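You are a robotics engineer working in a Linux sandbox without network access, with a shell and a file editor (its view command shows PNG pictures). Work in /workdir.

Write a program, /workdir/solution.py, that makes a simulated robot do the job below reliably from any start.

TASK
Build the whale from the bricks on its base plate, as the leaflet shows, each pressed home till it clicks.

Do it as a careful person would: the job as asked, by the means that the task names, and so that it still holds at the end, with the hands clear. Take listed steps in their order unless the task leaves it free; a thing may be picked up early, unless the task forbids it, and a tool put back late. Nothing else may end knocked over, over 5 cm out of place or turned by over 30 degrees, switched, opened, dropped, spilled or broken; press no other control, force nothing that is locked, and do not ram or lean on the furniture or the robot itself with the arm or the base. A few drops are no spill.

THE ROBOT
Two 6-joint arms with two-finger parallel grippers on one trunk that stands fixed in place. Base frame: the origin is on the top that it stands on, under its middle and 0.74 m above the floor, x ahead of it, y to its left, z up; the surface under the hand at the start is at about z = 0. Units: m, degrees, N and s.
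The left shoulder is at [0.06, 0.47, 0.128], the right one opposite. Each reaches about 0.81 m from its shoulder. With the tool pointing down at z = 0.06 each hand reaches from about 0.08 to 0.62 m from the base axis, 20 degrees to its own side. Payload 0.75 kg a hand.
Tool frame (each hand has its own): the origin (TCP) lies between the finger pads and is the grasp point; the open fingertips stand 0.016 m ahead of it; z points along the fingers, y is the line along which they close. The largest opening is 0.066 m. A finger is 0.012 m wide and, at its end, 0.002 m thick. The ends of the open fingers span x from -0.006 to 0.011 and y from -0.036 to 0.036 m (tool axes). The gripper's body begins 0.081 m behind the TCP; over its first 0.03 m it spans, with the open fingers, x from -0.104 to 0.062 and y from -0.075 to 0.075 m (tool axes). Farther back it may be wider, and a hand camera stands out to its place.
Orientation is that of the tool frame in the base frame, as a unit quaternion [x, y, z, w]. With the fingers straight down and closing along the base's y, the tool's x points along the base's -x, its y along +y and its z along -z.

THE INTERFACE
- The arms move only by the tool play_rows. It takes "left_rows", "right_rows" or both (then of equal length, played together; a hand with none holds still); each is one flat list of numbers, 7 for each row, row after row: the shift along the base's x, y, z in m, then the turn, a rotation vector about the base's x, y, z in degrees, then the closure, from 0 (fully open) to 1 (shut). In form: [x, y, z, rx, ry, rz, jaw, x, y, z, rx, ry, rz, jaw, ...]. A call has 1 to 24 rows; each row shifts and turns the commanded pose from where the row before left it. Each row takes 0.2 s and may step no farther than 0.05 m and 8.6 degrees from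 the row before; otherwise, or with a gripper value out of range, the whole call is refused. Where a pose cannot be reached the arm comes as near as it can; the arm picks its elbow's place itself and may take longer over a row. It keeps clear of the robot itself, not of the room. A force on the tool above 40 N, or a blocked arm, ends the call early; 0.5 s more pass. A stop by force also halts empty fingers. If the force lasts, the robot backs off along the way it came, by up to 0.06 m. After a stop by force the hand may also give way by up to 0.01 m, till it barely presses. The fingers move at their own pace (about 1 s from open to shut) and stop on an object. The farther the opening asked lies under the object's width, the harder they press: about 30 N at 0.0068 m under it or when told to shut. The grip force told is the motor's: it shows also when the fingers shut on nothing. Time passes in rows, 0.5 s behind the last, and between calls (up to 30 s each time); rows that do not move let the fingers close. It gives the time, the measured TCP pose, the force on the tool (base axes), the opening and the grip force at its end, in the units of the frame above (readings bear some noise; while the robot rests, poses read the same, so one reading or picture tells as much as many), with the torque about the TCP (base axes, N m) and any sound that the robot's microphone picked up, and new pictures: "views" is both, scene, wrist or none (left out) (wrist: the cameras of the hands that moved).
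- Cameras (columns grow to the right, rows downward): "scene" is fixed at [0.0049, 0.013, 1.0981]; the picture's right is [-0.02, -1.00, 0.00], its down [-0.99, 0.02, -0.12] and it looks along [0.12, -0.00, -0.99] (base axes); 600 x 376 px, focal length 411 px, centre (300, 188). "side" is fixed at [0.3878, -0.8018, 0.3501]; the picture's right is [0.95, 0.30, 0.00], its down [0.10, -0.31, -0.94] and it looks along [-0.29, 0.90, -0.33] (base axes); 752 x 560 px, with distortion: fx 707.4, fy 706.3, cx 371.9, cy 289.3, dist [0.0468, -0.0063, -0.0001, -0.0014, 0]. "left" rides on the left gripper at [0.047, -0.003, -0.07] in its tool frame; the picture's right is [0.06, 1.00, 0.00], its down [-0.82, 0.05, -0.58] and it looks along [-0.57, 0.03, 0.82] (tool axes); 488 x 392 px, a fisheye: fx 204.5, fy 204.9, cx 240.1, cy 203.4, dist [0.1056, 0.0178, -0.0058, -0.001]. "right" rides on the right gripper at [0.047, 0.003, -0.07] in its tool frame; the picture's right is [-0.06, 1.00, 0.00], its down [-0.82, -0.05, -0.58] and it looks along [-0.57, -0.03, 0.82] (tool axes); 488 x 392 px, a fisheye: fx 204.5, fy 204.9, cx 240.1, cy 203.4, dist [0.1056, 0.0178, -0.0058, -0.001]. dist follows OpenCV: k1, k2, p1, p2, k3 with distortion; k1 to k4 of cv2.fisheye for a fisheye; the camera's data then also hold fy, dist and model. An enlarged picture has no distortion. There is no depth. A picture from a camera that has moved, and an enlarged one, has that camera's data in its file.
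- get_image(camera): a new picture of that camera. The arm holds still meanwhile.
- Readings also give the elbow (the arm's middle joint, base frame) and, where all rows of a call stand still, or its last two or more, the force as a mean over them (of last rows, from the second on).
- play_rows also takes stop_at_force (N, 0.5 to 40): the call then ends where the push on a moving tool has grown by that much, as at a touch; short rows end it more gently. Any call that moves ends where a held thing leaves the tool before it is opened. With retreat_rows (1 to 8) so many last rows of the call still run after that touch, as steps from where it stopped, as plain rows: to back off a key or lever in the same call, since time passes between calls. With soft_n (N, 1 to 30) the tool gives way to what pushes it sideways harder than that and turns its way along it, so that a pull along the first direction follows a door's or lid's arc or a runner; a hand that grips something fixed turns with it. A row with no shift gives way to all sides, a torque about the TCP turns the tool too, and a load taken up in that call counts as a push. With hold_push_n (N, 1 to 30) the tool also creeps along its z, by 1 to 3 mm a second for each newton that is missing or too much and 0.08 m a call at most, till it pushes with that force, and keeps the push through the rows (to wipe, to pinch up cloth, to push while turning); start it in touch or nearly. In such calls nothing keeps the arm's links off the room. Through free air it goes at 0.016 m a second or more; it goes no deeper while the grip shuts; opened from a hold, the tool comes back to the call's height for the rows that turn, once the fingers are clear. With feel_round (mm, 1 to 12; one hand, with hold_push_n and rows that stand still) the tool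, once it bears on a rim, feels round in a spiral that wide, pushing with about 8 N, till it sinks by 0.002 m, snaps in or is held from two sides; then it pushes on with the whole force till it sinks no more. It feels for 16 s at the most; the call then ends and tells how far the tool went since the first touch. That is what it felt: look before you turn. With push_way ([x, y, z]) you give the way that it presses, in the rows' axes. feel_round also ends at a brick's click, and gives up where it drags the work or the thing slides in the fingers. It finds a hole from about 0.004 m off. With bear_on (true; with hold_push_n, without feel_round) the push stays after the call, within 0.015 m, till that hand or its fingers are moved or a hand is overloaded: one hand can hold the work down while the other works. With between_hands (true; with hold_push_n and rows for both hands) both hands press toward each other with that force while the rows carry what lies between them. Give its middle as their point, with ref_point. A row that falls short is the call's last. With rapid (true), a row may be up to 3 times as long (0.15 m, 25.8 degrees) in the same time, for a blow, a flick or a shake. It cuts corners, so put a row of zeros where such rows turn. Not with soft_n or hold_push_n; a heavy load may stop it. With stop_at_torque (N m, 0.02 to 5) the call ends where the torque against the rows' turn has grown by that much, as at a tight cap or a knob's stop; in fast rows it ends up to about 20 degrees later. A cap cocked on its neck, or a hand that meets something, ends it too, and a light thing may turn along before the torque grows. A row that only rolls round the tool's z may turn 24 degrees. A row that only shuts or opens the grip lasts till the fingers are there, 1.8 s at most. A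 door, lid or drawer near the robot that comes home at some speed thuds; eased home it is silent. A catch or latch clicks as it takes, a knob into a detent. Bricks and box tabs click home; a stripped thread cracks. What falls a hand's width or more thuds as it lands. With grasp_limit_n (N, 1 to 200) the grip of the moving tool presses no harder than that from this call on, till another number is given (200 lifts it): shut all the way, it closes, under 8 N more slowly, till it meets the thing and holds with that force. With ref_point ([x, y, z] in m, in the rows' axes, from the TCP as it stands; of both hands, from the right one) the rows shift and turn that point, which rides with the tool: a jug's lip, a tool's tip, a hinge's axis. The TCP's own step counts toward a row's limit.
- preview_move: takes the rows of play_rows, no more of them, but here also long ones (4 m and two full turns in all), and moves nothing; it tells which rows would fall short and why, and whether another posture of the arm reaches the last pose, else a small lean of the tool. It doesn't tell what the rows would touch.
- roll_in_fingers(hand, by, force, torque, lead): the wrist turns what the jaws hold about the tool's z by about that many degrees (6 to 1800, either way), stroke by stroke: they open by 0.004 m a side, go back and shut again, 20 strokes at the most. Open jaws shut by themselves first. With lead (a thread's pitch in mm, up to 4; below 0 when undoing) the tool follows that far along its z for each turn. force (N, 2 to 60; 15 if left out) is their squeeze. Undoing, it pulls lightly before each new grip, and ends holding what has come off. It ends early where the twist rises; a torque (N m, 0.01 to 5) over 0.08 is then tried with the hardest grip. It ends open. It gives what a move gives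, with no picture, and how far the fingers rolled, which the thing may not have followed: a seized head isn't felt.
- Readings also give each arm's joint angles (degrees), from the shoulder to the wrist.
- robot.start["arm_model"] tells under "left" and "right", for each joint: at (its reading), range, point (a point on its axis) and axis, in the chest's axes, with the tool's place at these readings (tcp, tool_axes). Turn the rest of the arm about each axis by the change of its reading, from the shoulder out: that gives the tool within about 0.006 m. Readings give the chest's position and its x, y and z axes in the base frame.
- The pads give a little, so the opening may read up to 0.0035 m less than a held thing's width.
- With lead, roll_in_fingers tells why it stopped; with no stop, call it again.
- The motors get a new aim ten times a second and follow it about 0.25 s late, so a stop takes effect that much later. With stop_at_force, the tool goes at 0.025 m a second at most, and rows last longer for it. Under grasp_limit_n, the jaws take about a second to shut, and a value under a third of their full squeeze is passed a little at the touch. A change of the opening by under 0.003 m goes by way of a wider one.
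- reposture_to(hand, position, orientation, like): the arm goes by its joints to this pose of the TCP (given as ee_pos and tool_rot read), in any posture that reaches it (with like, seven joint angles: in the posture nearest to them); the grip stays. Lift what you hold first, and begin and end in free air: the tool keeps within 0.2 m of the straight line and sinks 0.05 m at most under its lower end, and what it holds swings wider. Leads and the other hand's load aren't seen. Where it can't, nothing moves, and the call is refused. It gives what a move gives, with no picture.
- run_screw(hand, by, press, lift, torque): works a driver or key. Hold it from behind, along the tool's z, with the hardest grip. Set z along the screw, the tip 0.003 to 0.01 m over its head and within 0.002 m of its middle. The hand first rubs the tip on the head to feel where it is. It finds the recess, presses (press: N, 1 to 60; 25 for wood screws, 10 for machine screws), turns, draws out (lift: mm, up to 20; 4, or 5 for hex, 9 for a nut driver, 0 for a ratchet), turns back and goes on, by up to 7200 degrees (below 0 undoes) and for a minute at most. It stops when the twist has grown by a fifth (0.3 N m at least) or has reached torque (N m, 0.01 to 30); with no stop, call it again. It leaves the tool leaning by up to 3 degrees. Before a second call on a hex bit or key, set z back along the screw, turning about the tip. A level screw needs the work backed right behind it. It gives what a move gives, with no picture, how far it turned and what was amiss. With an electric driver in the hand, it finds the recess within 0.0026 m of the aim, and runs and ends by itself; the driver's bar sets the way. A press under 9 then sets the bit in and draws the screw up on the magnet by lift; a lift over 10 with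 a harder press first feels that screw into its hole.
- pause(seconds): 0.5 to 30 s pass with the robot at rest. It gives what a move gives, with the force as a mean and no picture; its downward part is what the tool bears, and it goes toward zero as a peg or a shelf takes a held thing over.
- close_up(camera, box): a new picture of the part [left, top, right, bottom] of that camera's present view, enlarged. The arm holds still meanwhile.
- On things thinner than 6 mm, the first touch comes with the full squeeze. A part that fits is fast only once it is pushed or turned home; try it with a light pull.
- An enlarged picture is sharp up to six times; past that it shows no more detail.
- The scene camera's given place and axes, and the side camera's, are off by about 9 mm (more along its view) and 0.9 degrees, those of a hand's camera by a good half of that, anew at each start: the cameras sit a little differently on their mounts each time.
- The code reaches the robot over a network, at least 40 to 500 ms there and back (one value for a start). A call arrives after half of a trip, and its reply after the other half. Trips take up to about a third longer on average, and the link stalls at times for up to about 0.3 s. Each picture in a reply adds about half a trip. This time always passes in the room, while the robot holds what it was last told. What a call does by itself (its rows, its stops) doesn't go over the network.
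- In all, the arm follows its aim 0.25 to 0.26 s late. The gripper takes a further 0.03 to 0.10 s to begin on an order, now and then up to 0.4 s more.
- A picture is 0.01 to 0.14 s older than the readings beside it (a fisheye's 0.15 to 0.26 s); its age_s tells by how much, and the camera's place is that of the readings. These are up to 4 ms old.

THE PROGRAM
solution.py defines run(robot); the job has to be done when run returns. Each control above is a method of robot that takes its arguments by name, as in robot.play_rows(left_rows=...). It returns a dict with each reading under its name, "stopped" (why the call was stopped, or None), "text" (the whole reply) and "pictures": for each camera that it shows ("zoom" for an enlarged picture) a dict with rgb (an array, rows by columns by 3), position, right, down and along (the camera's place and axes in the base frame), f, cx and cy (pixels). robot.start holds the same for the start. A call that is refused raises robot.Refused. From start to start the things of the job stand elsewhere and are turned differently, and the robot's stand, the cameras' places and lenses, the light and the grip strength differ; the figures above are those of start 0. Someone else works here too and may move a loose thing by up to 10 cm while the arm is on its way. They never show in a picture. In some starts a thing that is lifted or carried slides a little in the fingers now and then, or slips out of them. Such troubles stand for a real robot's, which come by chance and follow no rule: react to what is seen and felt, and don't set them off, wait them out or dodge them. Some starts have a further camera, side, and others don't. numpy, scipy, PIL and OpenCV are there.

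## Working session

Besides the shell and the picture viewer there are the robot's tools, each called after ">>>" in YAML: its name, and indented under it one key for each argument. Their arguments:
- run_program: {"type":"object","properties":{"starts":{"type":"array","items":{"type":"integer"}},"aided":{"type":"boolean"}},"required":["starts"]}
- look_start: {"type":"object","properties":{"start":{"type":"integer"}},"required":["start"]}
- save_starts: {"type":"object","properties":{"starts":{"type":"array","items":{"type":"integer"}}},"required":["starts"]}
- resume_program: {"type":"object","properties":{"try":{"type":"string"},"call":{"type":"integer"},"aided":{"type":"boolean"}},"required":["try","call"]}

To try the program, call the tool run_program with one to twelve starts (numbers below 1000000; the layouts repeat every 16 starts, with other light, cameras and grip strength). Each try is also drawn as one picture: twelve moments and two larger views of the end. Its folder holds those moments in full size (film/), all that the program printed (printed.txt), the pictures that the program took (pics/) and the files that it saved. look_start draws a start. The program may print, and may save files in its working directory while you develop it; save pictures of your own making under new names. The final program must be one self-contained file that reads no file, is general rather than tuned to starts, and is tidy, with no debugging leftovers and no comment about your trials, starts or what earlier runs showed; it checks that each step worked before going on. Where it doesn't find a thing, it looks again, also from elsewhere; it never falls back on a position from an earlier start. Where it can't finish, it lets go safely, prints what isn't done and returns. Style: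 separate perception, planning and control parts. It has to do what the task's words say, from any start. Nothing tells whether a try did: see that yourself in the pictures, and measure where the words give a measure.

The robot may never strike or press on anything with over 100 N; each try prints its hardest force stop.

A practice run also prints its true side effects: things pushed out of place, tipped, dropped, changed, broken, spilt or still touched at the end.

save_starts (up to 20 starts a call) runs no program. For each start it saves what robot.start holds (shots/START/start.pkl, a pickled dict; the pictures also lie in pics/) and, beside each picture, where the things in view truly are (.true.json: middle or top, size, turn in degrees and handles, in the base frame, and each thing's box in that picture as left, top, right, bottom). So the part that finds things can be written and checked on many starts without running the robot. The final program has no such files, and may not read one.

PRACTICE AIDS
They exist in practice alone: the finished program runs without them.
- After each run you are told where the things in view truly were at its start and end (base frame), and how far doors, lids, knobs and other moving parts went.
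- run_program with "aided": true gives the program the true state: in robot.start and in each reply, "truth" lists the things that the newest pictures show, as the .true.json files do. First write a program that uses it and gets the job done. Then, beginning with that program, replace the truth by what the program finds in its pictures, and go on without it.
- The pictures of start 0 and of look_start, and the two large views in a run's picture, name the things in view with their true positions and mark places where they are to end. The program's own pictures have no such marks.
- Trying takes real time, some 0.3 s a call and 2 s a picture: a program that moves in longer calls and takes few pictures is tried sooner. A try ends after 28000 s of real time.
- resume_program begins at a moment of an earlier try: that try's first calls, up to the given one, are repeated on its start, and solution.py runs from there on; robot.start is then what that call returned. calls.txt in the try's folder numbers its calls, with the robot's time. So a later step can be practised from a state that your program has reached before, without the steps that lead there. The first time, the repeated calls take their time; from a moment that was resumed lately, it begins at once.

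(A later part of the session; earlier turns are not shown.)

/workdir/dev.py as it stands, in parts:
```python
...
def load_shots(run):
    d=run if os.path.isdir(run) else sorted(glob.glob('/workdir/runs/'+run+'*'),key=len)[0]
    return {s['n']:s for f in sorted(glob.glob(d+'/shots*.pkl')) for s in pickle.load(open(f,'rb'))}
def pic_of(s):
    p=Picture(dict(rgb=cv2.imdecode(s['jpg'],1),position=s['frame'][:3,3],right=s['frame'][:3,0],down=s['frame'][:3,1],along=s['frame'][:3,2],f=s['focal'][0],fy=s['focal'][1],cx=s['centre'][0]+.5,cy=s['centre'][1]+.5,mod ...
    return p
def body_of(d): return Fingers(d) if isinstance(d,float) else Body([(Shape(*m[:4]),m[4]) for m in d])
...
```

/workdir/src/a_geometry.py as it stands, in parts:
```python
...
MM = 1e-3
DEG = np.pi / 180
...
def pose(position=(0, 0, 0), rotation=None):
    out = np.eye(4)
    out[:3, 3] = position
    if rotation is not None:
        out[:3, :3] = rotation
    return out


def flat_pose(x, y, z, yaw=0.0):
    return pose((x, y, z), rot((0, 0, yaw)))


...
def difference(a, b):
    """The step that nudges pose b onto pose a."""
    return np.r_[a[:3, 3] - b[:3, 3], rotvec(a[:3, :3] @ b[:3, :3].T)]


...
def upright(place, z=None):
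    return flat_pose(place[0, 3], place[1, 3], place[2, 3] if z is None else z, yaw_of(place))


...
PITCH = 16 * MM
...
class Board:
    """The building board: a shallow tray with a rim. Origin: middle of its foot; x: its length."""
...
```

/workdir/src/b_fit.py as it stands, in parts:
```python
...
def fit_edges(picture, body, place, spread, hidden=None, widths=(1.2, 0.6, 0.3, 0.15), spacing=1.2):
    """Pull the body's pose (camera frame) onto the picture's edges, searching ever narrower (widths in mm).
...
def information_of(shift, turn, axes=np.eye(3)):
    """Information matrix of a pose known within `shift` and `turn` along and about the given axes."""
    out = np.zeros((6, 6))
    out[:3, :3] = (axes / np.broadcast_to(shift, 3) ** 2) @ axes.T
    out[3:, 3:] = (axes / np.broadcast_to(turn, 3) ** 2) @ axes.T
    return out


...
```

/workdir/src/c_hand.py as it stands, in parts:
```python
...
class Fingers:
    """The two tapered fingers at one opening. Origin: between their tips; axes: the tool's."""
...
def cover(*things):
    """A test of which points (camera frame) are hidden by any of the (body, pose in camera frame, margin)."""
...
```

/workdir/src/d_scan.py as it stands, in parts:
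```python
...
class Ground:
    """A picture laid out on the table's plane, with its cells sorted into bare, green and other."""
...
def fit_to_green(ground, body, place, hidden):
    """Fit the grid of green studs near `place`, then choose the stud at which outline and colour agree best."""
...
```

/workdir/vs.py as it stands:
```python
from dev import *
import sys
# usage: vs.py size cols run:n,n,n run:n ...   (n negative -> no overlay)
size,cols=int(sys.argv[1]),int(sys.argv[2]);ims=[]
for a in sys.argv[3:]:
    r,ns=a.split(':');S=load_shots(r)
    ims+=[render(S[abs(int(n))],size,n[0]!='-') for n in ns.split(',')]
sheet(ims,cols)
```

```bash
cd /workdir && cat src/d_scan.py
```

```text
# =============================================================================
# Perception: finding the board, the base plate and the loose parts in a picture
# =============================================================================

WORK_AREA = np.array([[-0.1, -0.56], [0.56, 0.66]])
GROUND_LEVEL = 15 * MM
LEAST_PATCH = 300 * MM ** 2
FAIR_FIT = 0.42
ARM_FEET, FOOT_RADIUS = np.array([(0.06, 0.47), (0.06, -0.47)]), 0.102

# Colours as log(red/green), log(blue/green) and log brightness, each relative to the wood and the board.
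# Every colour runs from how it looks in shade to how it looks in glare.
COLOURS = {
    "white": [(-0.15, 0.25, 0.15), (-0.13, 0.25, 0.7)],
    "grey": [(-0.2, 0.3, -0.5), (-0.2, 0.3, -0.1), (-0.17, 0.3, 0.1)],
    "red": [(1.3, 0.25, -0.9), (0.65, 0.25, -0.3), (0.1, 0.22, 0.4)],
    "blue": [(-1.3, 1.2, -1.3), (-0.7, 1.0, -0.6), (-0.4, 0.8, -0.25), (-0.25, 0.48, 0.1)],
    "light blue": [(-0.8, 0.65, -0.3), (-0.5, 0.5, 0.1), (-0.32, 0.4, 0.45)],
}
COLOUR_SPREAD, SHADOW_SPREAD = np.array([0.1, 0.1, 0.25]), 0.65


def colour_distance(tints, colour):
    stops = np.array(COLOURS[colour])
    track = np.concatenate([np.linspace(p, q, 6) for p, q in zip(stops, stops[1:])])
    off = np.asarray(tints)[..., None, :] - track
    off[..., 2] *= np.where(off[..., 2] < 0, COLOUR_SPREAD[2] / SHADOW_SPREAD, 1)
    return np.linalg.norm(off / COLOUR_SPREAD, axis=-1).min(-1)


def paleness(tints, colour):
    """How far even the richest of the tints fall short of a true blue, for a blue part; blue in glare looks grey."""
    return max((1.1 if colour == "blue" else 0.0) - np.percentile(np.abs(tints[:, 1] - tints[:, 0]), 95), 0)


class Ground:
    """A picture laid out on the table's plane, with its cells sorted into bare, green and other."""

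    CELL = 1.25 * MM

    def __init__(self, picture, hidden=None, area=WORK_AREA):
        self.picture, self.eye = picture, picture.frame[:3, 3]
        x, y = (np.arange(low, high, self.CELL) for low, high in np.transpose(area))
        self.points = np.dstack([*np.meshgrid(x, y), np.full((len(y), len(x)), GROUND_LEVEL)])
        seen = apply(inverse(picture.frame), self.points)
        pixels = picture.project(seen)
        self.visible = picture.contains(pixels) & (seen[..., 2] > 0)
        if hidden is not None:
            coarse = self.visible[::3, ::3].copy()
            coarse[coarse] = ~hidden(seen[::3, ::3][coarse])
            self.visible &= np.repeat(np.repeat(coarse, 3, 0), 3, 1)[:len(y), :len(x)]
        tone = np.log(cv2.GaussianBlur(sample(picture.rgb, pixels).astype(np.float32), (0, 0), 1.0) + 6)
        tints = np.dstack([tone[..., 0] - tone[..., 1], tone[..., 2] - tone[..., 1], tone.mean(2)])
        tan = self.visible & (np.abs(tints[..., 0] - 0.22) < 0.25) & (np.abs(tints[..., 1] + 0.42) < 0.28)
        self.tints = tints - (np.median(tints[tan], 0) if tan.any() else (0.13, -0.3, 4.7))
        red, blue, light = np.moveaxis(self.tints, 2, 0)
        self.green = self.visible & (red < -0.17) & (blue < -0.1)
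        cool = blue - 0.5 * red
        shadows = self.visible & ~self.green & (light < -0.25) & (cool < 0.3)
        if shadows.sum() > 300:
            cool = cool + np.clip(np.median(cool[shadows] / -light[shadows]), 0, 0.3) * np.clip(light, -0.8, 0)
        self.close = close = self.eye[2] < 0.6
        on_foot = np.linalg.norm(self.points[..., None, :2] - ARM_FEET, axis=3).min(2) < FOOT_RADIUS
        neutral = (cool > (0.18 if close else 0.15)) & ~on_foot
        self.other = self.visible & ((neutral & (light > (-1.7 if close else -0.7)))
                                     | (blue - red > 0.95) | ((red > 0.2) & (blue > 0.08)))
        self.glare = (light > 0.15) & (cool > -0.5)
        self.bare = self.visible & ~self.other & ~neutral & (light > (-1.7 if close else -1.2))

    def around(self, patch, margin=40):
        """The piece of the ground round a patch, and the patch in it."""
        x, y, width, height = cv2.boundingRect(patch.astype(np.uint8))
        window = np.s_[max(y - margin, 0):y + height + margin, max(x - margin, 0):x + width + margin]
        piece = copy.copy(self)
        for name in ("points", "visible", "tints", "green", "other", "glare", "bare"):
            setattr(piece, name, getattr(self, name)[window])
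        return piece, patch[window]

    def cells(self, points):
        """Where points (base frame) appear on the plane, as columns and rows."""
        rays = points - self.eye
        flat = self.eye[:2] + rays[..., :2] * (GROUND_LEVEL - self.eye[2]) / rays[..., 2:]
        return (flat - self.points[0, 0, :2]) / self.CELL

    def at(self, mask, points):
        """The mask's value where each point appears; False outside the piece of ground."""
        columns, rows = np.round(self.cells(points)).astype(int).T
        inside = (columns >= 0) & (columns < mask.shape[1]) & (rows >= 0) & (rows < mask.shape[0])
        return inside & mask[rows * inside, columns * inside]

    def shows_bare(self, point):
        """Whether the picture shows that nothing lies at that point."""
        column, row = np.round(self.cells(point)).astype(int)
        window = self.bare[max(row - 6, 0):max(row + 7, 0), max(column - 6, 0):max(column + 7, 0)]
        return window.sum() > 0.9 * 13 ** 2

    def shows_all(self, patch):
        return self.visible[grown(patch, 3)].mean() > 0.97

    def silhouette(self, body, place):
        corners = apply(place, body.corners())
        hull = cv2.convexHull(np.round(self.cells(np.r_[corners, corners + (0, 0, STUD_H / 2)])).astype(np.int32))
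        return cv2.fillConvexPoly(np.zeros(self.visible.shape, np.uint8), hull, 1) > 0

    def patches(self, mask):
        """The connected pieces of a mask, without specks and threads."""
        mask = (mask & self.visible).astype(np.uint8)
        mask = cv2.morphologyEx(mask, cv2.MORPH_CLOSE, np.ones((3, 3), np.uint8))
        mask = cv2.morphologyEx(mask, cv2.MORPH_OPEN, np.ones((7, 7), np.uint8))
        count, labels, stats, _ = cv2.connectedComponentsWithStats(mask)
        return [labels == k for k in range(1, count) if stats[k, cv2.CC_STAT_AREA] * self.CELL ** 2 > LEAST_PATCH]

    def coloured(self, patch, colour):
        """The cells of the patch that have that colour."""
        cells = patch.copy()
        cells[patch] = colour_distance(self.tints[patch], colour) < 3
        return cells

    def middle(self, patch, height):
        """The point at that height which is seen in the middle of the patch."""
        ray = self.points[patch].mean(0) - self.eye
        return self.eye + ray * (height - self.eye[2]) / ray[2]


def fit_standing(picture, body, place, level, reach, yaws, hidden=None, cell=0.8 * MM):
    """Best fit of a body that stands upright near `place` (base frame). The fit's pose is in the camera's frame."""
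    start = inverse(picture.frame) @ place
    firm, loose = (information_of((10 * MM, 10 * MM, height), (tilt, tilt, 10 * DEG), start[:3, :3])
                   for height, tilt in ((0.5 * MM, 0.1 * DEG), (3 * MM, 1.0 * DEG)))
    rough = max((fit_edges(picture, body, found, firm, hidden, widths=(1.0, 0.5))
                 for _, found in search_edges(picture, body, start, level, reach, yaws, hidden=hidden, cell=cell)),
                key=lambda fit: fit.score)
    return fit_edges(picture, body, rough.pose, loose, hidden, widths=(0.5, 0.3, 0.15))


def fit_near(picture, kind, guesses, hidden, steady=False):
    """Fit a part that should be at the first of the poses (camera frame); if it isn't, search round each in turn.

    Of a part that is not likely to have moved (`steady`), a fit has to match the better the farther off it lies.
    """
    def merit(fit):
        off = difference(fit.pose, guesses[0])
        surprise = np.linalg.norm(off[:3]) / (80 * MM) + np.linalg.norm(off[3:]) / (170 * DEG)
        return fit.score - steady * min(surprise, 0.15)

    spread, tight = information_of(8 * MM, 5 * DEG), information_of(0.5 * MM, 0.8 * DEG)
    fits = [fit_edges(picture, kind.body, guesses[0], spread, hidden)]
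    if steady:
        fits.append(fit_edges(picture, kind.body, guesses[0], tight, hidden, widths=(0.6, 0.3, 0.15)))
    for guess in guesses:
        if max(fit.score for fit in fits) < (0.6 if guess is guesses[0] else 0.52):
            found = search_edges(picture, kind.body, guess, kind.shape.height, 12 * MM, np.arange(-9, 10, 3) * DEG,
                                 (-4 * MM, 0, 4 * MM), hidden)
            fits += [fit_edges(picture, kind.body, place, spread, hidden) for _, place in found]
    return max(fits, key=merit)


def overhead_picture(robot, zoom=4):
    """The scene camera's picture, with the work area put together from enlarged tiles."""
    data = dict(robot.get_image(camera="scene")["pictures"]["scene"])
    whole = Picture(data)
    mosaic = cv2.resize(whole.rgb, None, fx=zoom, fy=zoom, interpolation=cv2.INTER_CUBIC)
    area = np.array([(x, y, 0) for x in np.arange(-0.06, 0.53, 0.02) for y in np.arange(-0.52, 0.6, 0.02)])
    pixels = whole.project(apply(inverse(whole.frame), area))
    size = whole.size // zoom
    for corner in np.unique(pixels[whole.contains(pixels)] // size, axis=0).astype(int) * size:
        box = np.r_[corner, np.minimum(corner + size, whole.size)]
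        tile = robot.close_up(camera="scene", box=box.tolist())["pictures"]["zoom"]["rgb"]
        piece = mosaic[box[1] * zoom:box[3] * zoom, box[0] * zoom:box[2] * zoom]
        tile = cv2.resize(tile, piece.shape[1::-1])
        piece[:] = np.clip(tile * (piece.mean((0, 1)) / np.maximum(tile.mean((0, 1)), 1)), 0, 255)
    data.update({key: data[key] * zoom for key in ("f", "fy", "cx", "cy") if key in data}, rgb=mosaic)
    return Picture(data)


def find_board(picture):
    """The board's pose, with its y pointing away from the robot, and the score of the match."""
    place = flat_pose(*WORK_AREA.mean(0), 0, -np.pi / 2)
    for cell, reach, turn, step in ((4 * MM, 0.2, 30, 1.0), (1.2 * MM, 0.012, 1.2, 0.2)):
        score, found = search_edges(picture, Board(), inverse(picture.frame) @ place, Board.RIM_TOP, reach,
                                    np.arange(-turn, turn + step / 2, step) * DEG, cell=cell, keep=1)[0]
        place = picture.frame @ found
    return place, score


def floor_at(board, point):
    inside = (np.abs(apply(inverse(board), point)[:2]) < Board.HALF).all()
    return Board.FLOOR if inside else 0.0


def behind(board, point):
    """Whether the point lies beyond the board, where the leaflet stands."""
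    along, across, _ = apply(inverse(board), point)
    return across > Board.HALF[1] + 10 * MM and abs(along) < 0.28


def fit_rim(picture, board, hidden):
    """The board's pose, shifted onto the pieces of its rim that a hand camera shows."""
    place = inverse(picture.frame) @ board
    points, tangents, _ = visible_edges(picture, Board(), place, hidden, 2 * MM)
    near = np.linalg.norm(apply(place, points), axis=1) < 0.22
    offsets, shift = np.arange(-16, 16.1, 0.5) * MM, np.zeros(3)
    for axis in (0, 1):
        across = near & (np.abs(tangents[:, axis]) < 0.5)
        if across.sum() < 60:
            continue
        seen = apply(place, points[across] + offsets[:, None, None] * np.eye(3)[axis])
        pixels = picture.project(seen)
        normals = unit(picture.project(seen + 1e-4 * place[:3, 1 - axis]) - pixels) @ [[0, 1], [-1, 0]]
        gx, gy = (sample(g.mean(2), pixels) for g in picture.gradients(2.0))
        nx, ny = normals[..., 0], normals[..., 1]
        strength = np.abs(gx * nx + gy * ny) - np.abs(gx * ny - gy * nx)
        scores = (np.sqrt(np.clip(strength, 0, 0.1) / 0.1) * picture.contains(pixels)).mean(1)
        if scores.max() > 0.45:
            shift[axis] = offsets[scores.argmax()]
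    return board @ pose(shift)


def green_match(ground, body, place):
    """How well the green in the picture agrees with what would show of the base plate at that place (0 to 1)."""
    base, *parts = (ground.silhouette(single(shape), place @ seat) for shape, seat in body.members)
    expected = base & ~np.any(parts, 0) & ground.visible & (ground.green | ~ground.glare)
    return (expected & ground.green).sum() / max((expected | ground.green).sum(), 1)


def fit_to_green(ground, body, place, hidden):
    """Fit the grid of green studs near `place`, then choose the stud at which outline and colour agree best."""
    picture, back = ground.picture, inverse(ground.picture.frame)
    ground = ground.around(np.linalg.norm((ground.points - place[:3, 3])[..., :2], axis=2) < 0.17, 0)[0]
    green = grown(ground.green, 4)

    def not_green(points):
        return ~ground.at(green, apply(picture.frame, points))

    def match(at):
        return green_match(ground, body, picture.frame @ at)

    def apart(one, other):
        return np.linalg.norm(difference(one, other)[:3]) > PITCH / 2

    start = back @ place
    spread = information_of(5 * MM, np.array([1, 1, 2] if ground.close else [0.3, 0.3, 2]) * DEG, start[:3, :3])
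    grids = search_edges(picture, BASE_PLATE.body, start, PLATE_H + STUD_H / 2, 9 * MM, np.arange(-6, 7, 1.5) * DEG,
                         (-3 * MM, 0, 3 * MM), not_green, MM, keep=3)
    steps = [pose((i * PITCH, j * PITCH, 0)) for i in range(-4, 5) for j in range(-3, 4)]
    best = max(steps, key=lambda step: match(grids[0][1] @ step))
    short_steps = [step for step in steps if np.abs(step[:3, 3]).max() < 1.5 * PITCH]
    starts = [start] + [max((grid @ best @ step for step in short_steps), key=match) for _, grid in grids]
    fits = [fit_edges(picture, body, at, spread, hidden, widths=(1.5, 0.7, 0.3), spacing=1.8) for at in starts]
    grid = max(fits, key=lambda fit: fit.score).pose
    if ground.close and max(fit.score for fit in fits) < 0.55:
        tilted = [grid @ pose(rotation=rot(4 * DEG * axis)) for axis in circle(6)[0]]
        fits += [fit_edges(picture, body, at, spread, hidden, widths=(1.5, 0.7, 0.3), spacing=1.8) for at in tilted]
        grid = max(fits, key=lambda fit: fit.score).pose
    starts = sorted((grid @ step for step in steps), key=match)[-2:]
    fits += [fit_edges(picture, body, at, spread, hidden, widths=(0.7, 0.3), spacing=1.8) for at in starts]
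    merits = np.array([fit.score + 0.1 * fit.kind_scores[0] + 2 * match(fit.pose) - 0.03 * apart(fit.pose, start)
                       for fit in fits])
    best = fits[merits.argmax()]
    best.rivalled = any(apart(fit.pose, best.pose) and merit > merits.max() - 0.08 for fit, merit in zip(fits, merits))
    best.score -= max(0.7 - match(best.pose), 0)
    return best


def find_assembly(ground, body, last, hidden=None):
    """Look for the base plate where it was last, and then wherever the picture is green."""
    best = Fit(np.eye(4)) if last is None else fit_to_green(ground, body, last, hidden)
    heading = 0.0 if last is None else yaw_of(last)
    green = cv2.morphologyEx(ground.green.astype(np.uint8), cv2.MORPH_CLOSE, np.ones((41, 41), np.uint8))
    for patch in sorted(ground.patches(green > 0), key=np.sum)[:-3:-1]:
        if best.score < FAIR_FIT and patch.sum() * ground.CELL ** 2 > np.prod(BASE_PLATE.shape.half):
            middle, sides, angle = cv2.minAreaRect(ground.points[patch][:, :2].astype(np.float32))
            yaw = (angle + 90 * (sides[0] < sides[1])) * DEG
            for turn in (0, np.pi / 2):
                place = flat_pose(*middle, Board.FLOOR, heading + wrap(yaw + turn - heading, np.pi))
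                best = max(best, fit_to_green(ground, body, place, hidden), key=lambda fit: fit.score)
    return best


def grown(mask, cells):
    return cv2.dilate(mask.astype(np.uint8), np.ones((2 * cells + 1,) * 2, np.uint8)) > 0


class Sighting:
    """A loose part as it was seen: for each kind that it may be, a score and a pose."""

    SURE, CLEAR = 1.1, 1.45

    def __init__(self, middle, tint, guesses):
        self.tint, self.guesses = tint, guesses
        self.kind = max(guesses, key=lambda kind: guesses[kind][0], default=None)
        self.score, self.pose = guesses[self.kind] if guesses else (0.0, pose(middle))
        self.known = self.score > self.SURE
        self.whole, self.inspected = True, False

    def distance(self, point):
        return np.linalg.norm(self.pose[:2, 3] - point[:2])

    def doubt(self, kind):
        """How unlikely it is that this is a part of the given kind."""
        if self.inspected:
            return 0.0 if self.known and self.kind is kind else np.inf
        if self.known and self.whole:
            return self.score - self.guesses.get(kind, (0.0,))[0]
        return 0.15 + 0.1 * colour_distance(self.tint, kind.colour)


def try_kind(ground, patch, kind, place, reach, board, hidden):
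    """Fit one kind of part to a patch. The score sums how well edges, silhouette, studs, colour and height agree."""
    shape = kind.shape
    yaws = np.arange(0, shape.symmetry - 1e-3, min(12 * DEG, 3.5 * MM / shape.half[0]))
    cell = (0.9 if ground.close else 1.2) * MM
    fit = fit_standing(ground.picture, kind.body, place, shape.height, reach, yaws, hidden, cell)
    place = ground.picture.frame @ fit.pose
    outline = ground.silhouette(kind.body, place) & ground.visible
    both = outline & patch
    if not both.any():
        return 0.0, place
    overlap = 0.7 * both.sum() / patch.sum() + 0.3 - 1.5 * (outline & ~grown(patch, 1)).sum() / outline.sum()
    studs = 0.08 * len(shape.studs) * (fit.kind_scores[1] - 0.35)
    tints = ground.tints[both]
    richness = tints[:, 1] - tints[:, 0] if "blue" in kind.colour else np.ones(len(tints))
    off_colour = colour_distance(np.median(tints[richness >= np.percentile(richness, 60)], 0), kind.colour)
    off_height = (place[2, 3] - floor_at(board, place[:3, 3])) / (2 * MM + 0.02 * np.linalg.norm(fit.pose[:3, 3]))
    doubts = 0.03 * min(off_colour, 4) ** 2 + paleness(tints, kind.colour) + 0.08 * min(abs(off_height), 3) ** 2
    return fit.score + overlap + studs - doubts, place


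def identify(ground, patch, board, hidden):
    """Try the kinds that are as large as the patch; if none fits well, smaller ones, for parts may touch."""
    floor = floor_at(board, ground.middle(patch, GROUND_LEVEL))
    coloured = {colour: ground.coloured(patch, colour) for colour in COLOURS}
    rounds = ((0.62, 1.45, True), (1.15, 6, False)) if ground.shows_all(patch) else ((0.4, 6, False),)
    guesses = {}

    def place_in(cells, shape):
        return pose(np.r_[ground.middle(cells, floor + 0.6 * shape.height)[:2], floor])

    for least, most, alone in rounds:
        for kind in LOOSE_KINDS:
            size = max(ground.silhouette(kind.body, place_in(patch, kind.shape)).sum(), 1)
            if least <= patch.sum() / size < most and coloured[kind.colour].sum() > 0.4 * min(least, 1) * size:
                cells, reach = (patch, 8 * MM) if alone else (coloured[kind.colour], 35 * MM)
                guess = try_kind(ground, patch, kind, place_in(cells, kind.shape), reach, board, hidden)
                guesses[kind] = max(guess, guesses.get(kind, guess), key=lambda item: item[0])
        if any(score > Sighting.CLEAR for score, _ in guesses.values()):
            break
    sighting = Sighting(ground.middle(patch, GROUND_LEVEL), np.median(ground.tints[patch], 0), guesses)
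    if sighting.known:
        patch = patch & grown(ground.silhouette(sighting.kind.body, sighting.pose), 13)
    sighting.whole = ground.shows_all(patch)
    return sighting


def find_parts(ground, board, hidden=None, wanted=lambda point, whole: True):
    """Sightings of the loose parts in the picture; a patch that fits no kind counts only if it lies by itself."""
    sightings = []
    patches = [ground.around(patch) for patch in ground.patches(ground.other)]
    while patches:
        piece, patch = patches.pop()
        middle = piece.middle(patch, GROUND_LEVEL)
        border = grown(patch, 6) & ~grown(patch, 2) & piece.visible
        apart = piece.bare[border].sum() / max(border.sum(), 1)
        area = patch.sum() * piece.CELL ** 2
        if area > 0.009 or behind(board, middle) or apart < 0.55 or not wanted(middle, piece.shows_all(patch)):
            continue
        sighting = identify(piece, patch, board, hidden)
        if sighting.known:
            taken = grown(piece.silhouette(sighting.kind.body, sighting.pose), 4)
            patches += [(piece, rest) for rest in piece.patches(patch & ~taken)]
        if sighting.known or (apart > 0.9 and area < 0.005 and sighting.whole):
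            sightings.append(sighting)
    return sightings


def spots_of(ground, kind, floor):
    """Where the middle of a fallen part may be: in each patch of its colour, or all along a patch that is too large."""
    footprint, spots = 4 * np.prod(kind.shape.half), []
    for patch in ground.patches(ground.other):
        cells = ground.coloured(patch, kind.colour)
        area, own = patch.sum() * ground.CELL ** 2, cells.sum() * ground.CELL ** 2
        if area < 0.009 and own > 0.3 * min(area, footprint):
            pieces = [cells]
            if own > 1.8 * footprint:
                points = ground.points[cells] - ground.points[cells].mean(0)
                along = ground.points @ np.linalg.eigh(points.T @ points)[1][:, -1]
                pieces += [cells & (along < np.percentile(along[cells], 40)),
                           cells & (along > np.percentile(along[cells], 60))]
            spots += [ground.middle(piece, floor + height) for piece in pieces for height in (8 * MM, 20 * MM)]
    return spots


def attitudes(shape, tilt):
    """The distinct ways in which a part can be tipped by that angle, as poses about its middle."""
    axes = circle(4)[0] @ rot((0, 0, np.pi / 4)) if tilt else np.eye(3)[:1]
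    count = int(round(shape.symmetry / (np.pi / 2)))
    return [pose(rotation=rot(tilt * axis)) @ pose((0, 0, -shape.height / 2)) for axis in axes[:count]]


def find_stray(ground, kind, middles, covers, whale, board):
    """The fit of a part that has fallen and lies anyhow, with its middle near one of the given points.

    `whale` is the body and pose of what is built: the part can't lie inside it, nor where it is to be seen.
    """
    picture, shape = ground.picture, kind.shape
    covered, hidden = cover(*covers), cover(*covers, (*whale, 1.0 * MM))
    core = 0.5 * (shape.corners + shape.corners.mean(0)) * (1, 1, 0) + (0, 0, shape.height / 2)

    def doubts(fit):
        """What speaks against a fit: bare ground or a wrong colour in it, the whale showing through, an odd lie."""
        place = picture.frame @ fit.pose
        patch = ground.silhouette(kind.body, place) & ground.visible
        whole = len(visible_edges(picture, kind.body, fit.pose, None, 1.2 * MM)[0])
        framed = picture.contains(picture.project(apply(fit.pose, shape.corners))).mean() > 0.7
        inside = whale[0].contains(apply(inverse(whale[1]) @ fit.pose, core)).any()
        sunk = apply(place, core)[:, 2].mean() - shape.height / 2 < floor_at(board, place[:3, 3]) - 9 * MM
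        if fit.count < max(0.55 * whole, 60) or not patch.any() or not framed or inside or sunk:
            return 1.0
        under = cover((kind.body, fit.pose, -1.5 * MM))
        shown = fit_edges(picture, *whale, information_of(0.2 * MM, 0.1 * DEG),
                          lambda points: covered(points) | ~under(points), widths=(0.3,))
        off_colour = colour_distance(np.median(ground.tints[patch], 0), kind.colour)
        DOUBTS.append((round(fit.score, 2), round(shown.score, 2), shown.count, round(off_colour, 1)))  #DBG
        return (0.5 * max(0.7 - ground.other[patch].mean(), 0) + 0.1 * max(off_colour - 3, 0)
                + paleness(ground.tints[patch], kind.colour) + 0.2 * max(0.85 - place[2, 2], 0)
                + max(shown.score - 0.35, 0) * min(shown.count / 60, 1.5))

    step, spread, best = min(12 * DEG, 4 * MM / shape.half[0]), information_of(8 * MM, 10 * DEG), Fit(np.eye(4))
    for tilts in ((0,), (20,), (40, 90), (65,)):
        starts = []
        for tilt, middle in itertools.product(np.array(tilts) * DEG, middles):
            yaws = np.arange(0, (2 * np.pi if tilt else shape.symmetry) - 1e-3, step)
            for attitude in attitudes(shape, tilt):
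                body = Body([(shape, attitude)])
                found = search_edges(picture, body, inverse(picture.frame) @ pose(middle),
                                     0.7 * body.corners()[:, 2].max(), 15 * MM, yaws, cell=1.1 * MM, keep=2)
                starts += [(score, place @ attitude) for score, place in found]
        for _, start in sorted(starts, key=lambda item: -item[0])[:30]:
            fit = fit_edges(picture, kind.body, start, spread, hidden, widths=(1.5, 1.0, 0.6, 0.3))
            if fit.score > best.score:
                fit.score -= doubts(fit)
                best = max(best, fit, key=lambda item: item.score)
        STRAYS.append((tilts, round(float(best.score), 2), best.count))  #DBG
        if best.score > 0.53:
            break
    return best
DOUBTS = []  #DBG
STRAYS = []  #DBG
```

```bash
cd /workdir && grep -h "calib 0.4" -H runs/02[89]*/log.txt | cut -c1-110; grep -h -o "base 0\.[0-9]* (" runs/02[89]*/log.txt | sort | uniq -c | head -8; ls runs/029_start67 runs/029_start81 | head -30; sed -n 225,269p src/g_arm.py; sed -n 1,75p src/c_hand.py
```

```text
runs/028_start65/log.txt:   79 calib 0.44 False (312 -97 8.0 y89 t0.0) [-0.02 -0.27  0.5   1.3   1.12  1.5 ]
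runs/028_start69/log.txt:   49 calib 0.47 False (386 -123 8.0 y56 t0.0) [ 0.    0.16  0.04 -1.37 -2.92  0.03]
runs/028_start69/log.txt:   54 calib 0.49 False (388 -121 8.0 y56 t0.0) [ 0.    0.13  0.15 -1.58 -3.    0.11]
runs/028_start70/log.txt:   49 calib 0.48 False (307 -34 8.0 y-131 t0.0) [-0.01  0.04  0.36 -1.14 -0.41  0.92]
runs/028_start76/log.txt:   57 calib 0.47 False (355 3 8.0 y94 t0.0) [ 0.    0.05  0.08 -0.42  0.6   0.  ]
runs/029_start61/log.txt:   74 calib 0.49 False (325 -147 8.0 y86 t0.0) [ 0.04 -0.3   0.33 -1.42  1.39 -3.86]
runs/029_start69/log.txt:   52 calib 0.45 False (385 -124 8.0 y57 t0.0) [ 0.    0.18  0.06 -1.14 -3.06  0.02]
runs/029_start81/log.txt:   64 calib 0.45 False (312 -97 8.0 y90 t0.0) [-0.03 -0.34  0.62  1.14  0.96  1.45]
      1 base 0.35 (
      1 base 0.54 (
      3 base 0.59 (
      2 base 0.60 (
      2 base 0.62 (
     12 base 0.63 (
      4 base 0.64 (
      3 base 0.65 (
runs/029_start67:
calls.txt
film.png
log.txt
moves.pkl
printed.txt
shots000.pkl
shots018.pkl
shots025.pkl
shots034.pkl
shots043.pkl
shots050.pkl
shots057.pkl
shots076.pkl
shots085.pkl
shots094.pkl
shots103.pkl
shots110.pkl
solution.py

runs/029_start81:
calls.txt
film.png
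log.txt
moves.pkl
printed.txt
shots000.pkl
shots019.pkl
shots031.pkl
shots039.pkl
            middle = np.clip((low + high) / 2, half + 16, self.lens.size - half - 16)
        reply = self.robot.close_up(camera=self.side, box=[int(v) for v in np.r_[middle - half, middle + half]])
        self.ear.listen(reply)
        picture = Picture(reply["pictures"]["zoom"])
        self.joints = self.chain.solve(picture.frame @ inverse(self.told_mount), self.joints)[0]
        picture.frame = self.camera
        return picture

    def covers(self, margin=0.7 * MM):
        """What the robot itself hides from the hand's camera: its fingers, the part between them and its mast."""
        back = inverse(self.mount)
        covers = [(Fingers(self.opening), back, margin)]
        if self.load is not None:
            covers.append((self.load.body, back @ self.held, margin))
        if np.linalg.norm(self.tips[:2, 3]) < 0.22:
            covers.append((MAST, inverse(self.camera), 4 * MM))
        return covers

    def see_load(self, picture, whale=(), steady=True):
        """See how the part sits in the fingers; it may have slid or swung. The whale's cover may hide some of it."""
        swings = [pose(rotation=rot((0, angle * DEG, 0))) for angle in (0, -14, 14, -28, 28)]
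        fit = fit_near(picture, self.load, [inverse(self.mount) @ swing @ self.held for swing in swings],
                       cover(self.covers()[0], *whale), steady)
        shot("held", picture, (self.load.body, fit))  #DBG
        log("  held %.2f" % fit.score, "slid", show(difference(self.mount @ fit.pose, self.held)), "at", (self.mount @ fit.pose)[:3, 3] / MM)  #DBG
        if fit.score < FAIR_FIT - 0.07:
            raise Setback("the %s is not to be seen in the fingers" % self.load.name)
        self.held = self.mount @ fit.pose

    def learn_from(self, fit, track=None, floor=None):
        """Correct the joints' offsets by a look at a flat thing; returns that thing's pose in the base frame."""
        self.calibration.add(object() if track is None else track, self.joints, self.mount @ fit.pose, floor)
        return self.camera @ fit.pose

    def find_own_fingers(self):
        """Measure where the camera sits on the hand; returns that pose and the score of the match."""
        pictures = []
        for opening in (60 * MM, 30 * MM):
            self.grip(opening)
            span = apply(self.tips, [(0, -0.045, 0), (0, 0.045, 0), (0, 0, -0.02)])
            pictures.append((self.look(span), self.opening))
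        place, score = find_fingertips(pictures, inverse(self.told_mount))
        shot("fingers", pictures[0][0], (Fingers(pictures[0][1]), Fit(place, score)))  #DBG
        log("fingers %.2f" % score, show(difference(inverse(place), self.told_mount)))  #DBG
        return inverse(place), score


# =============================================================================
# Perception: the robot's own fingers, and where its hands truly are
# =============================================================================

OPEN_WIDTH = 66 * MM
TIP_AHEAD = 16 * MM
TCP_TO_TIPS = pose((0, 0, TIP_AHEAD))
TIP_HALF = 4.9 * MM
TIP_THICK = 1.8 * MM
TAPER_FAR, TAPER_NEAR, TAPER_IN, TAPER_OUT = 0.363, 0.2, 0.102, 0.445


class Fingers:
    """The two tapered fingers at one opening. Origin: between their tips; axes: the tool's."""

    def __init__(self, opening):
        self.gap = opening / 2

    def edges(self, _eye=None, _spacing=None):
        """The edges of the fingers' ends that their own camera sees."""
        near, far = np.array([TIP_HALF, self.gap, 0]), np.array([-TIP_HALF, self.gap, 0])
        outer = near + (0, TIP_THICK, 0)
        lines = [(near, far), (far, far + 30 * MM * np.array([-TAPER_FAR, TAPER_IN, -1])),
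                 (outer, outer + 20 * MM * np.array([TAPER_NEAR, TAPER_OUT, -1]))]
        lines += [(p * (1, -1, 1), q * (1, -1, 1)) for p, q in lines]
        share = np.linspace(0.1, 0.9, 24)[:, None]
        points = np.concatenate([p + share * (q - p) for p, q in lines])
        tangents = np.repeat([unit(q - p) for p, q in lines], len(share), 0)
        return points, tangents, np.zeros(len(points), int)

    def hides(self, eye, points, margin=0.5 * MM):
        planes = np.array([(0, 0, 1, 0), (0, -1, -TAPER_IN, -self.gap), (0, 1, TAPER_OUT, self.gap + TIP_THICK),
                           (-1, 0, TAPER_FAR, TIP_HALF), (1, 0, TAPER_NEAR, TIP_HALF)], float)
        return (convex_hides(planes, eye, points, margin)
                | convex_hides(planes * (1, -1, 1, 1), eye, points, margin))


def cover(*things):
    """A test of which points (camera frame) are hidden by any of the (body, pose in camera frame, margin)."""
    def hidden(points):
        out = np.zeros(len(points), bool)
        for body, place, margin in things:
            back = inverse(place)
            out[~out] = body.hides(back[:3, 3], apply(back, points[~out]), margin)
        return out
    return hidden


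def find_fingertips(pictures, expected):
    """Pose of the fingertips in a hand camera's frame, from (picture, opening) pairs, and the fit's score."""
    starts = np.array(list(itertools.product(range(-16, 17), range(-16, 17), range(-10, 11, 5)))) * MM
    total = np.zeros(len(starts))
    for picture, opening in pictures:
        points, tangents, _ = (v[::3] for v in Fingers(opening).edges())
        seen = apply(expected, points)
        normals = unit(picture.project(seen + 1e-4 * tangents @ expected[:3, :3].T)
                       - picture.project(seen)) @ [[0, 1], [-1, 0]]
        pixels = picture.project(seen + starts[:, None])
        gx, gy = (sample(g.sum(2), pixels) for g in picture.gradients(3.0))
        total += np.minimum(np.abs(gx * normals[:, 0] + gy * normals[:, 1]), 0.6).mean(1)
    place = pose(starts[total.argmax()]) @ expected
    loose = information_of(8 * MM, 0.4 * DEG)
    for widths in ((1.5, 0.8), (0.5, 0.3), (0.2,)):
        fits = [fit_edges(picture, Fingers(opening), place, loose, widths=widths) for picture, opening in pictures]
        fits = [f for f in fits if f.information is not None]
        turned = np.r_[np.zeros(3), difference(expected, place)[3:]]
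        step = np.linalg.solve(loose + sum(f.information for f in fits),
                               loose @ turned + sum(f.information @ difference(f.pose, place) for f in fits))
        place = nudged(place, step)
    return place, np.mean([f.score for f in fits])


class Chain:
```

```bash
cd /workdir && grep -H "base 0.35 (" runs/02[89]*/log.txt | cut -c1-200; grep -B2 -H "calib 0.4[45]" runs/02[89]*/log.txt | grep '#' ; grep -B3 -H "base 0.4[34] " runs/02[89]*/log.txt | grep '#'; cat > t50.py <<'E'
from dev import *
import sys
rng=np.random.default_rng(0)
out=[]
for run in sys.argv[1:]:
    S=load_shots(run);fing=None
    cand=[]
    for n,s in S.items():
        if s['tag'] in('base','held') and 'covers' in s['extra']: pass
        its={i[0]:i for i in s['items']}
        if 'covers' in s['extra']: back=s['extra']['covers'][0][1]
        if 'seat' in its and 'held' in its: cand.append((its['seat'][3],n,back))
    cand.sort(key=lambda c:c[0])
    for sc,n,back in cand[:2]+cand[len(cand)//2:len(cand)//2+1]+cand[-1:]:
        s=S[n];its={i[0]:i for i in s['items']};p=pic_of(s)
        hid=cover((Fingers(30*MM),back,.7*MM),(body_of(its['held'][1]),its['held'][2],.7*MM))
        W=body_of(its['seat'][1]);T=its['seat'][2]
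        f=fit_edges(p,W,T,information_of(8*MM,3*DEG),hid)
        ws=[]
        for k in range(10):
            a=rng.uniform(0,6.28);r=rng.uniform(6,30)*MM
            g=fit_edges(p,W,T@flat_pose(r*np.cos(a),r*np.sin(a),0,rng.normal()*3*DEG),information_of(8*MM,3*DEG),hid)
            d=difference(g.pose,T)
            if np.linalg.norm(d[:3])>2*MM: ws.append(g.score)
        gs=[fit_edges(p,W,T@pose(v),information_of(8*MM,3*DEG),hid).score for v in PITCH*np.array([(1,0,0),(-1,0,0),(0,1,0),(0,-1,0)])]
        print(run,n,len(W.members)-1,'%.2f %.2f'%(sc,f.score),f.count,np.array(f.kind_scores),'wrong',np.sort(ws)[::-1][:5],'grid',np.array(gs))
E
OMP_NUM_THREADS=1 python3 t50.py 029_start67 029_start81 028_start66 029_start58 029_start68
```

```text
runs/028_start79/log.txt:  487 scene board 0.78 (285 72 0.0 y-90 t0.0) base 0.35 (272 110 8.0 y-99 t0.0) [blue 2x4 brick 1.81 (182 -8 7.6 y91 t0.5), ? 0.00 (304 308 8.0 y0 t0.0), blue sloped brick 1.2
runs/028_start65/log.txt-   79   #6 base
runs/029_start69/log.txt-   52   #2 base
runs/029_start81/log.txt-   64   #6 base
runs/028_start66/log.txt-  442   #70 held
runs/029_start67/log.txt-  655   #100 held
runs/029_start67/log.txt-  660   #101 held
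runs/029_start81/log.txt-  538   #85 held
029_start67 100 9 0.44 0.42 1891 [0.47 0.44 0.3 ] wrong [0.14 0.12 0.12 0.12 0.12] grid [0.2  0.27 0.23 0.21]
029_start67 101 9 0.44 0.42 1899 [0.46 0.46 0.28] wrong [0.13 0.12 0.12 0.12 0.12] grid [0.21 0.27 0.23 0.21]
029_start67 89 8 0.56 0.54 1202 [0.53 0.66 0.45] wrong [0.12 0.11 0.09 0.08 0.08] grid [0.36 0.31 0.22 0.23]
029_start67 30 2 0.69 0.67 962 [0.75 0.79 0.46] wrong [0.17 0.12 0.11 0.11 0.1 ] grid [0.42 0.49 0.3  0.27]
029_start81 85 7 0.43 0.43 1281 [0.39 0.54 0.37] wrong [0.14 0.11 0.1  0.1  0.08] grid [0.25 0.28 0.21 0.24]
029_start81 86 7 0.46 0.45 1276 [0.42 0.56 0.37] wrong [0.16 0.15 0.11 0.1  0.08] grid [0.22 0.3  0.22 0.25]
029_start81 51 3 0.54 0.53 1014 [0.61 0.56 0.43] wrong [0.18 0.14 0.09 0.09 0.09] grid [0.32 0.32 0.32 0.32]
029_start81 15 0 0.67 0.66 703 [0.75 0.77 0.48] wrong [0.65 0.21 0.16 0.09 0.09] grid [0.63 0.65 0.44 0.43]
028_start66 70 7 0.43 0.42 1266 [0.38 0.62 0.34] wrong [0.15 0.1  0.09 0.08 0.08] grid [0.46 0.41 0.21 0.2 ]
028_start66 69 7 0.55 0.54 1105 [0.53 0.66 0.44] wrong [0.35 0.14 0.08 0.08 0.07] grid [0.46 0.41 0.21 0.2 ]
028_start66 76 8 0.63 0.61 808 [0.64 0.73 0.45] wrong [0.21 0.13 0.13 0.1  0.09] grid [0.41 0.32 0.19 0.21]
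028_start66 19 1 0.68 0.66 873 [0.79 0.76 0.44] wrong [0.24 0.2  0.19 0.16 0.13] grid [0.61 0.57 0.23 0.34]
029_start58 112 9 0.46 0.44 1885 [0.47 0.41 0.42] wrong [0.15 0.14 0.13 0.12 0.11] grid [0.21 0.27 0.25 0.17]
029_start58 111 9 0.46 0.45 1805 [0.5  0.38 0.42] wrong [0.17 0.17 0.14 0.11 0.11] grid [0.22 0.26 0.25 0.19]
029_start58 59 4 0.57 0.55 862 [0.56 0.7  0.4 ] wrong [0.28 0.19 0.17 0.08 0.07] grid [0.22 0.28 0.38 0.41]
029_start58 13 0 0.66 0.65 744 [0.88 0.73 0.45] wrong [0.65 0.14 0.14 0.07 0.07] grid [0.58 0.65 0.4  0.27]
029_start68 66 7 0.57 0.55 1225 [0.51 0.73 0.44] wrong [0.29 0.16 0.15 0.12 0.11] grid [0.29 0.34 0.25 0.27]
029_start68 67 7 0.57 0.56 1311 [0.55 0.71 0.42] wrong [0.19 0.18 0.16 0.12 0.11] grid [0.31 0.35 0.26 0.29]
029_start68 60 6 0.64 0.61 1073 [0.59 0.76 0.45] wrong [0.12 0.1  0.09 0.08 0.08] grid [0.35 0.36 0.26 0.22]
029_start68 23 1 0.72 0.70 867 [0.8  0.78 0.54] wrong [0.11 0.11 0.11 0.11 0.1 ] grid [0.65 0.6  0.38 0.34]
```

```bash
cd /workdir && python3 vs.py 500 3 028_start65:6 029_start69:2 028_start76:3 028_start65:-6 029_start69:-2 028_start66:70
```

```text
(no output)
```

View /workdir/v/l.png

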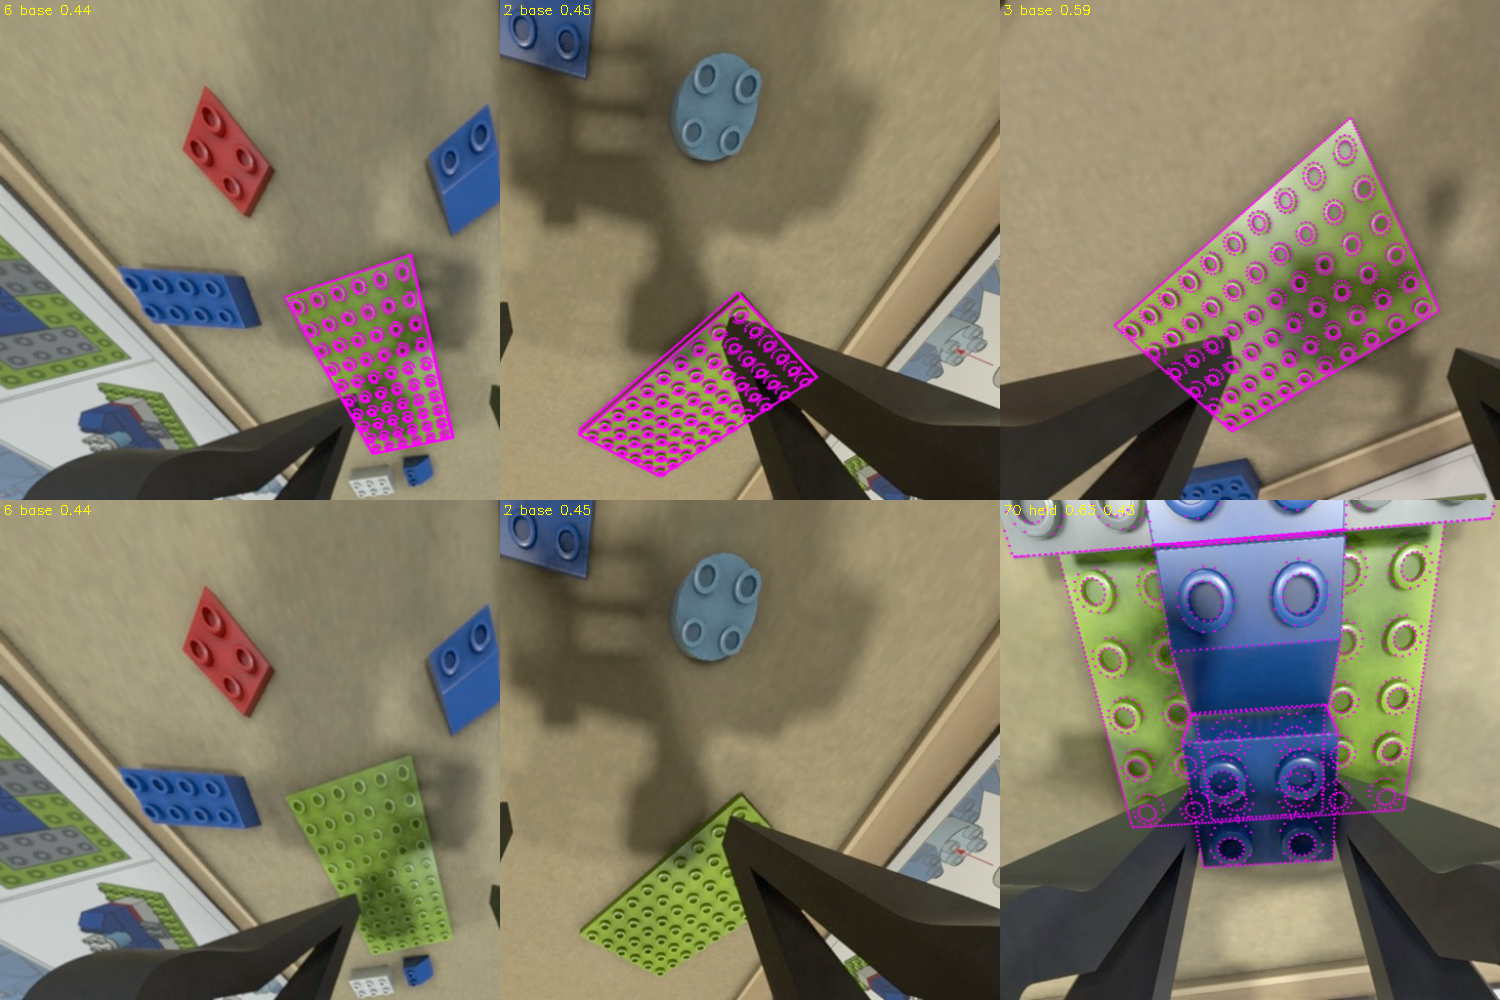

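```bash
cd /workdir && cat > t51.py <<'E'
from dev import *
import sys
for run in sys.argv[1:]:
    S=load_shots(run)
    cand=sorted((s['items'][-1][3],n) for n,s in S.items() if s['tag']=='base')
    for sc,n in cand[:1]+cand[-1:]:
        s=S[n];p=pic_of(s);e=s['extra']
        hid=cover(*[(body_of(b),T,m) for b,T,m in e['covers']])
        W=body_of(s['items'][-1][1]);T=p.frame@s['items'][-1][2]
        g=Ground(p,hid);r=[]
        for dx,dy,yaw in ((0,0,0),(0,0,10),(0,0,-14),(10,0,25),(0,10,45),(0,0,90),(90,0,0),(0,80,0),(100,70,3)):
            f=fit_to_green(g,W,upright(T@flat_pose(dx*MM,dy*MM,0,yaw*DEG),Board.FLOOR),hid)
            d=difference(p.frame@f.pose,T);ok=np.linalg.norm(d[:3])<3*MM and np.linalg.norm(d[3:])<2*DEG
            r.append('%.2f%s'%(f.score,'*' if ok else '(%.0f,%.0f)'%(np.linalg.norm(d[:3])/MM,np.linalg.norm(d[3:])/DEG)))
        print(run,n,'%.2f'%sc,' '.join(r))
E
OMP_NUM_THREADS=1 python3 t51.py 028_start65 029_start69 028_start76 028_start70 029_start61 2>&1 | tail -20
```

```text
028_start65 6 0.44 0.42* 0.42* 0.14(6,8) 0.09(9,17) -0.00(5,42) 0.12(44,90) 0.42* 0.42* 0.42*
028_start65 111 0.70 -0.19(87,4) -0.15(97,1) -0.28(90,10) -0.39(98,25) -0.41(91,41) -0.27(66,90) -0.35(63,5) -0.20(87,2) -0.27(73,6)
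029_start69 2 0.45 0.45* 0.45* 0.33(2,3) 0.11(13,17) 0.09(15,38) 0.20(37,90) 0.45* 0.45* 0.45*
029_start69 5 0.67 0.66* 0.66* 0.12(6,6) 0.08(5,18) -0.03(12,44) 0.23(45,90) 0.66* 0.66* 0.66*
028_start76 2 0.47 0.43* 0.43* 0.13(7,6) 0.11(9,24) 0.02(5,45) 0.14(45,90) 0.43* 0.43* 0.43*
028_start76 5 0.65 0.64* 0.64* 0.25(4,6) 0.11(7,19) 0.03(8,39) 0.15(45,90) 0.64* 0.64* 0.64*
028_start70 3 0.48 0.46* 0.46* 0.11(6,7) 0.08(9,20) -0.01(8,39) 0.08(45,90) 0.46* 0.46* 0.33(5,6)
028_start70 5 0.66 0.65* 0.65* 0.14(5,13) 0.09(10,19) 0.01(12,43) 0.40(45,90) 0.65* 0.65* 0.65*
029_start61 6 0.49 0.48* 0.48* 0.13(7,7) 0.09(10,17) 0.02(9,38) 0.11(44,90) 0.48* 0.47* 0.47*
029_start61 5 0.61 0.59* 0.59* 0.59* 0.08(10,19) -0.01(11,38) 0.15(45,90) 0.59* 0.59* 0.59*
```

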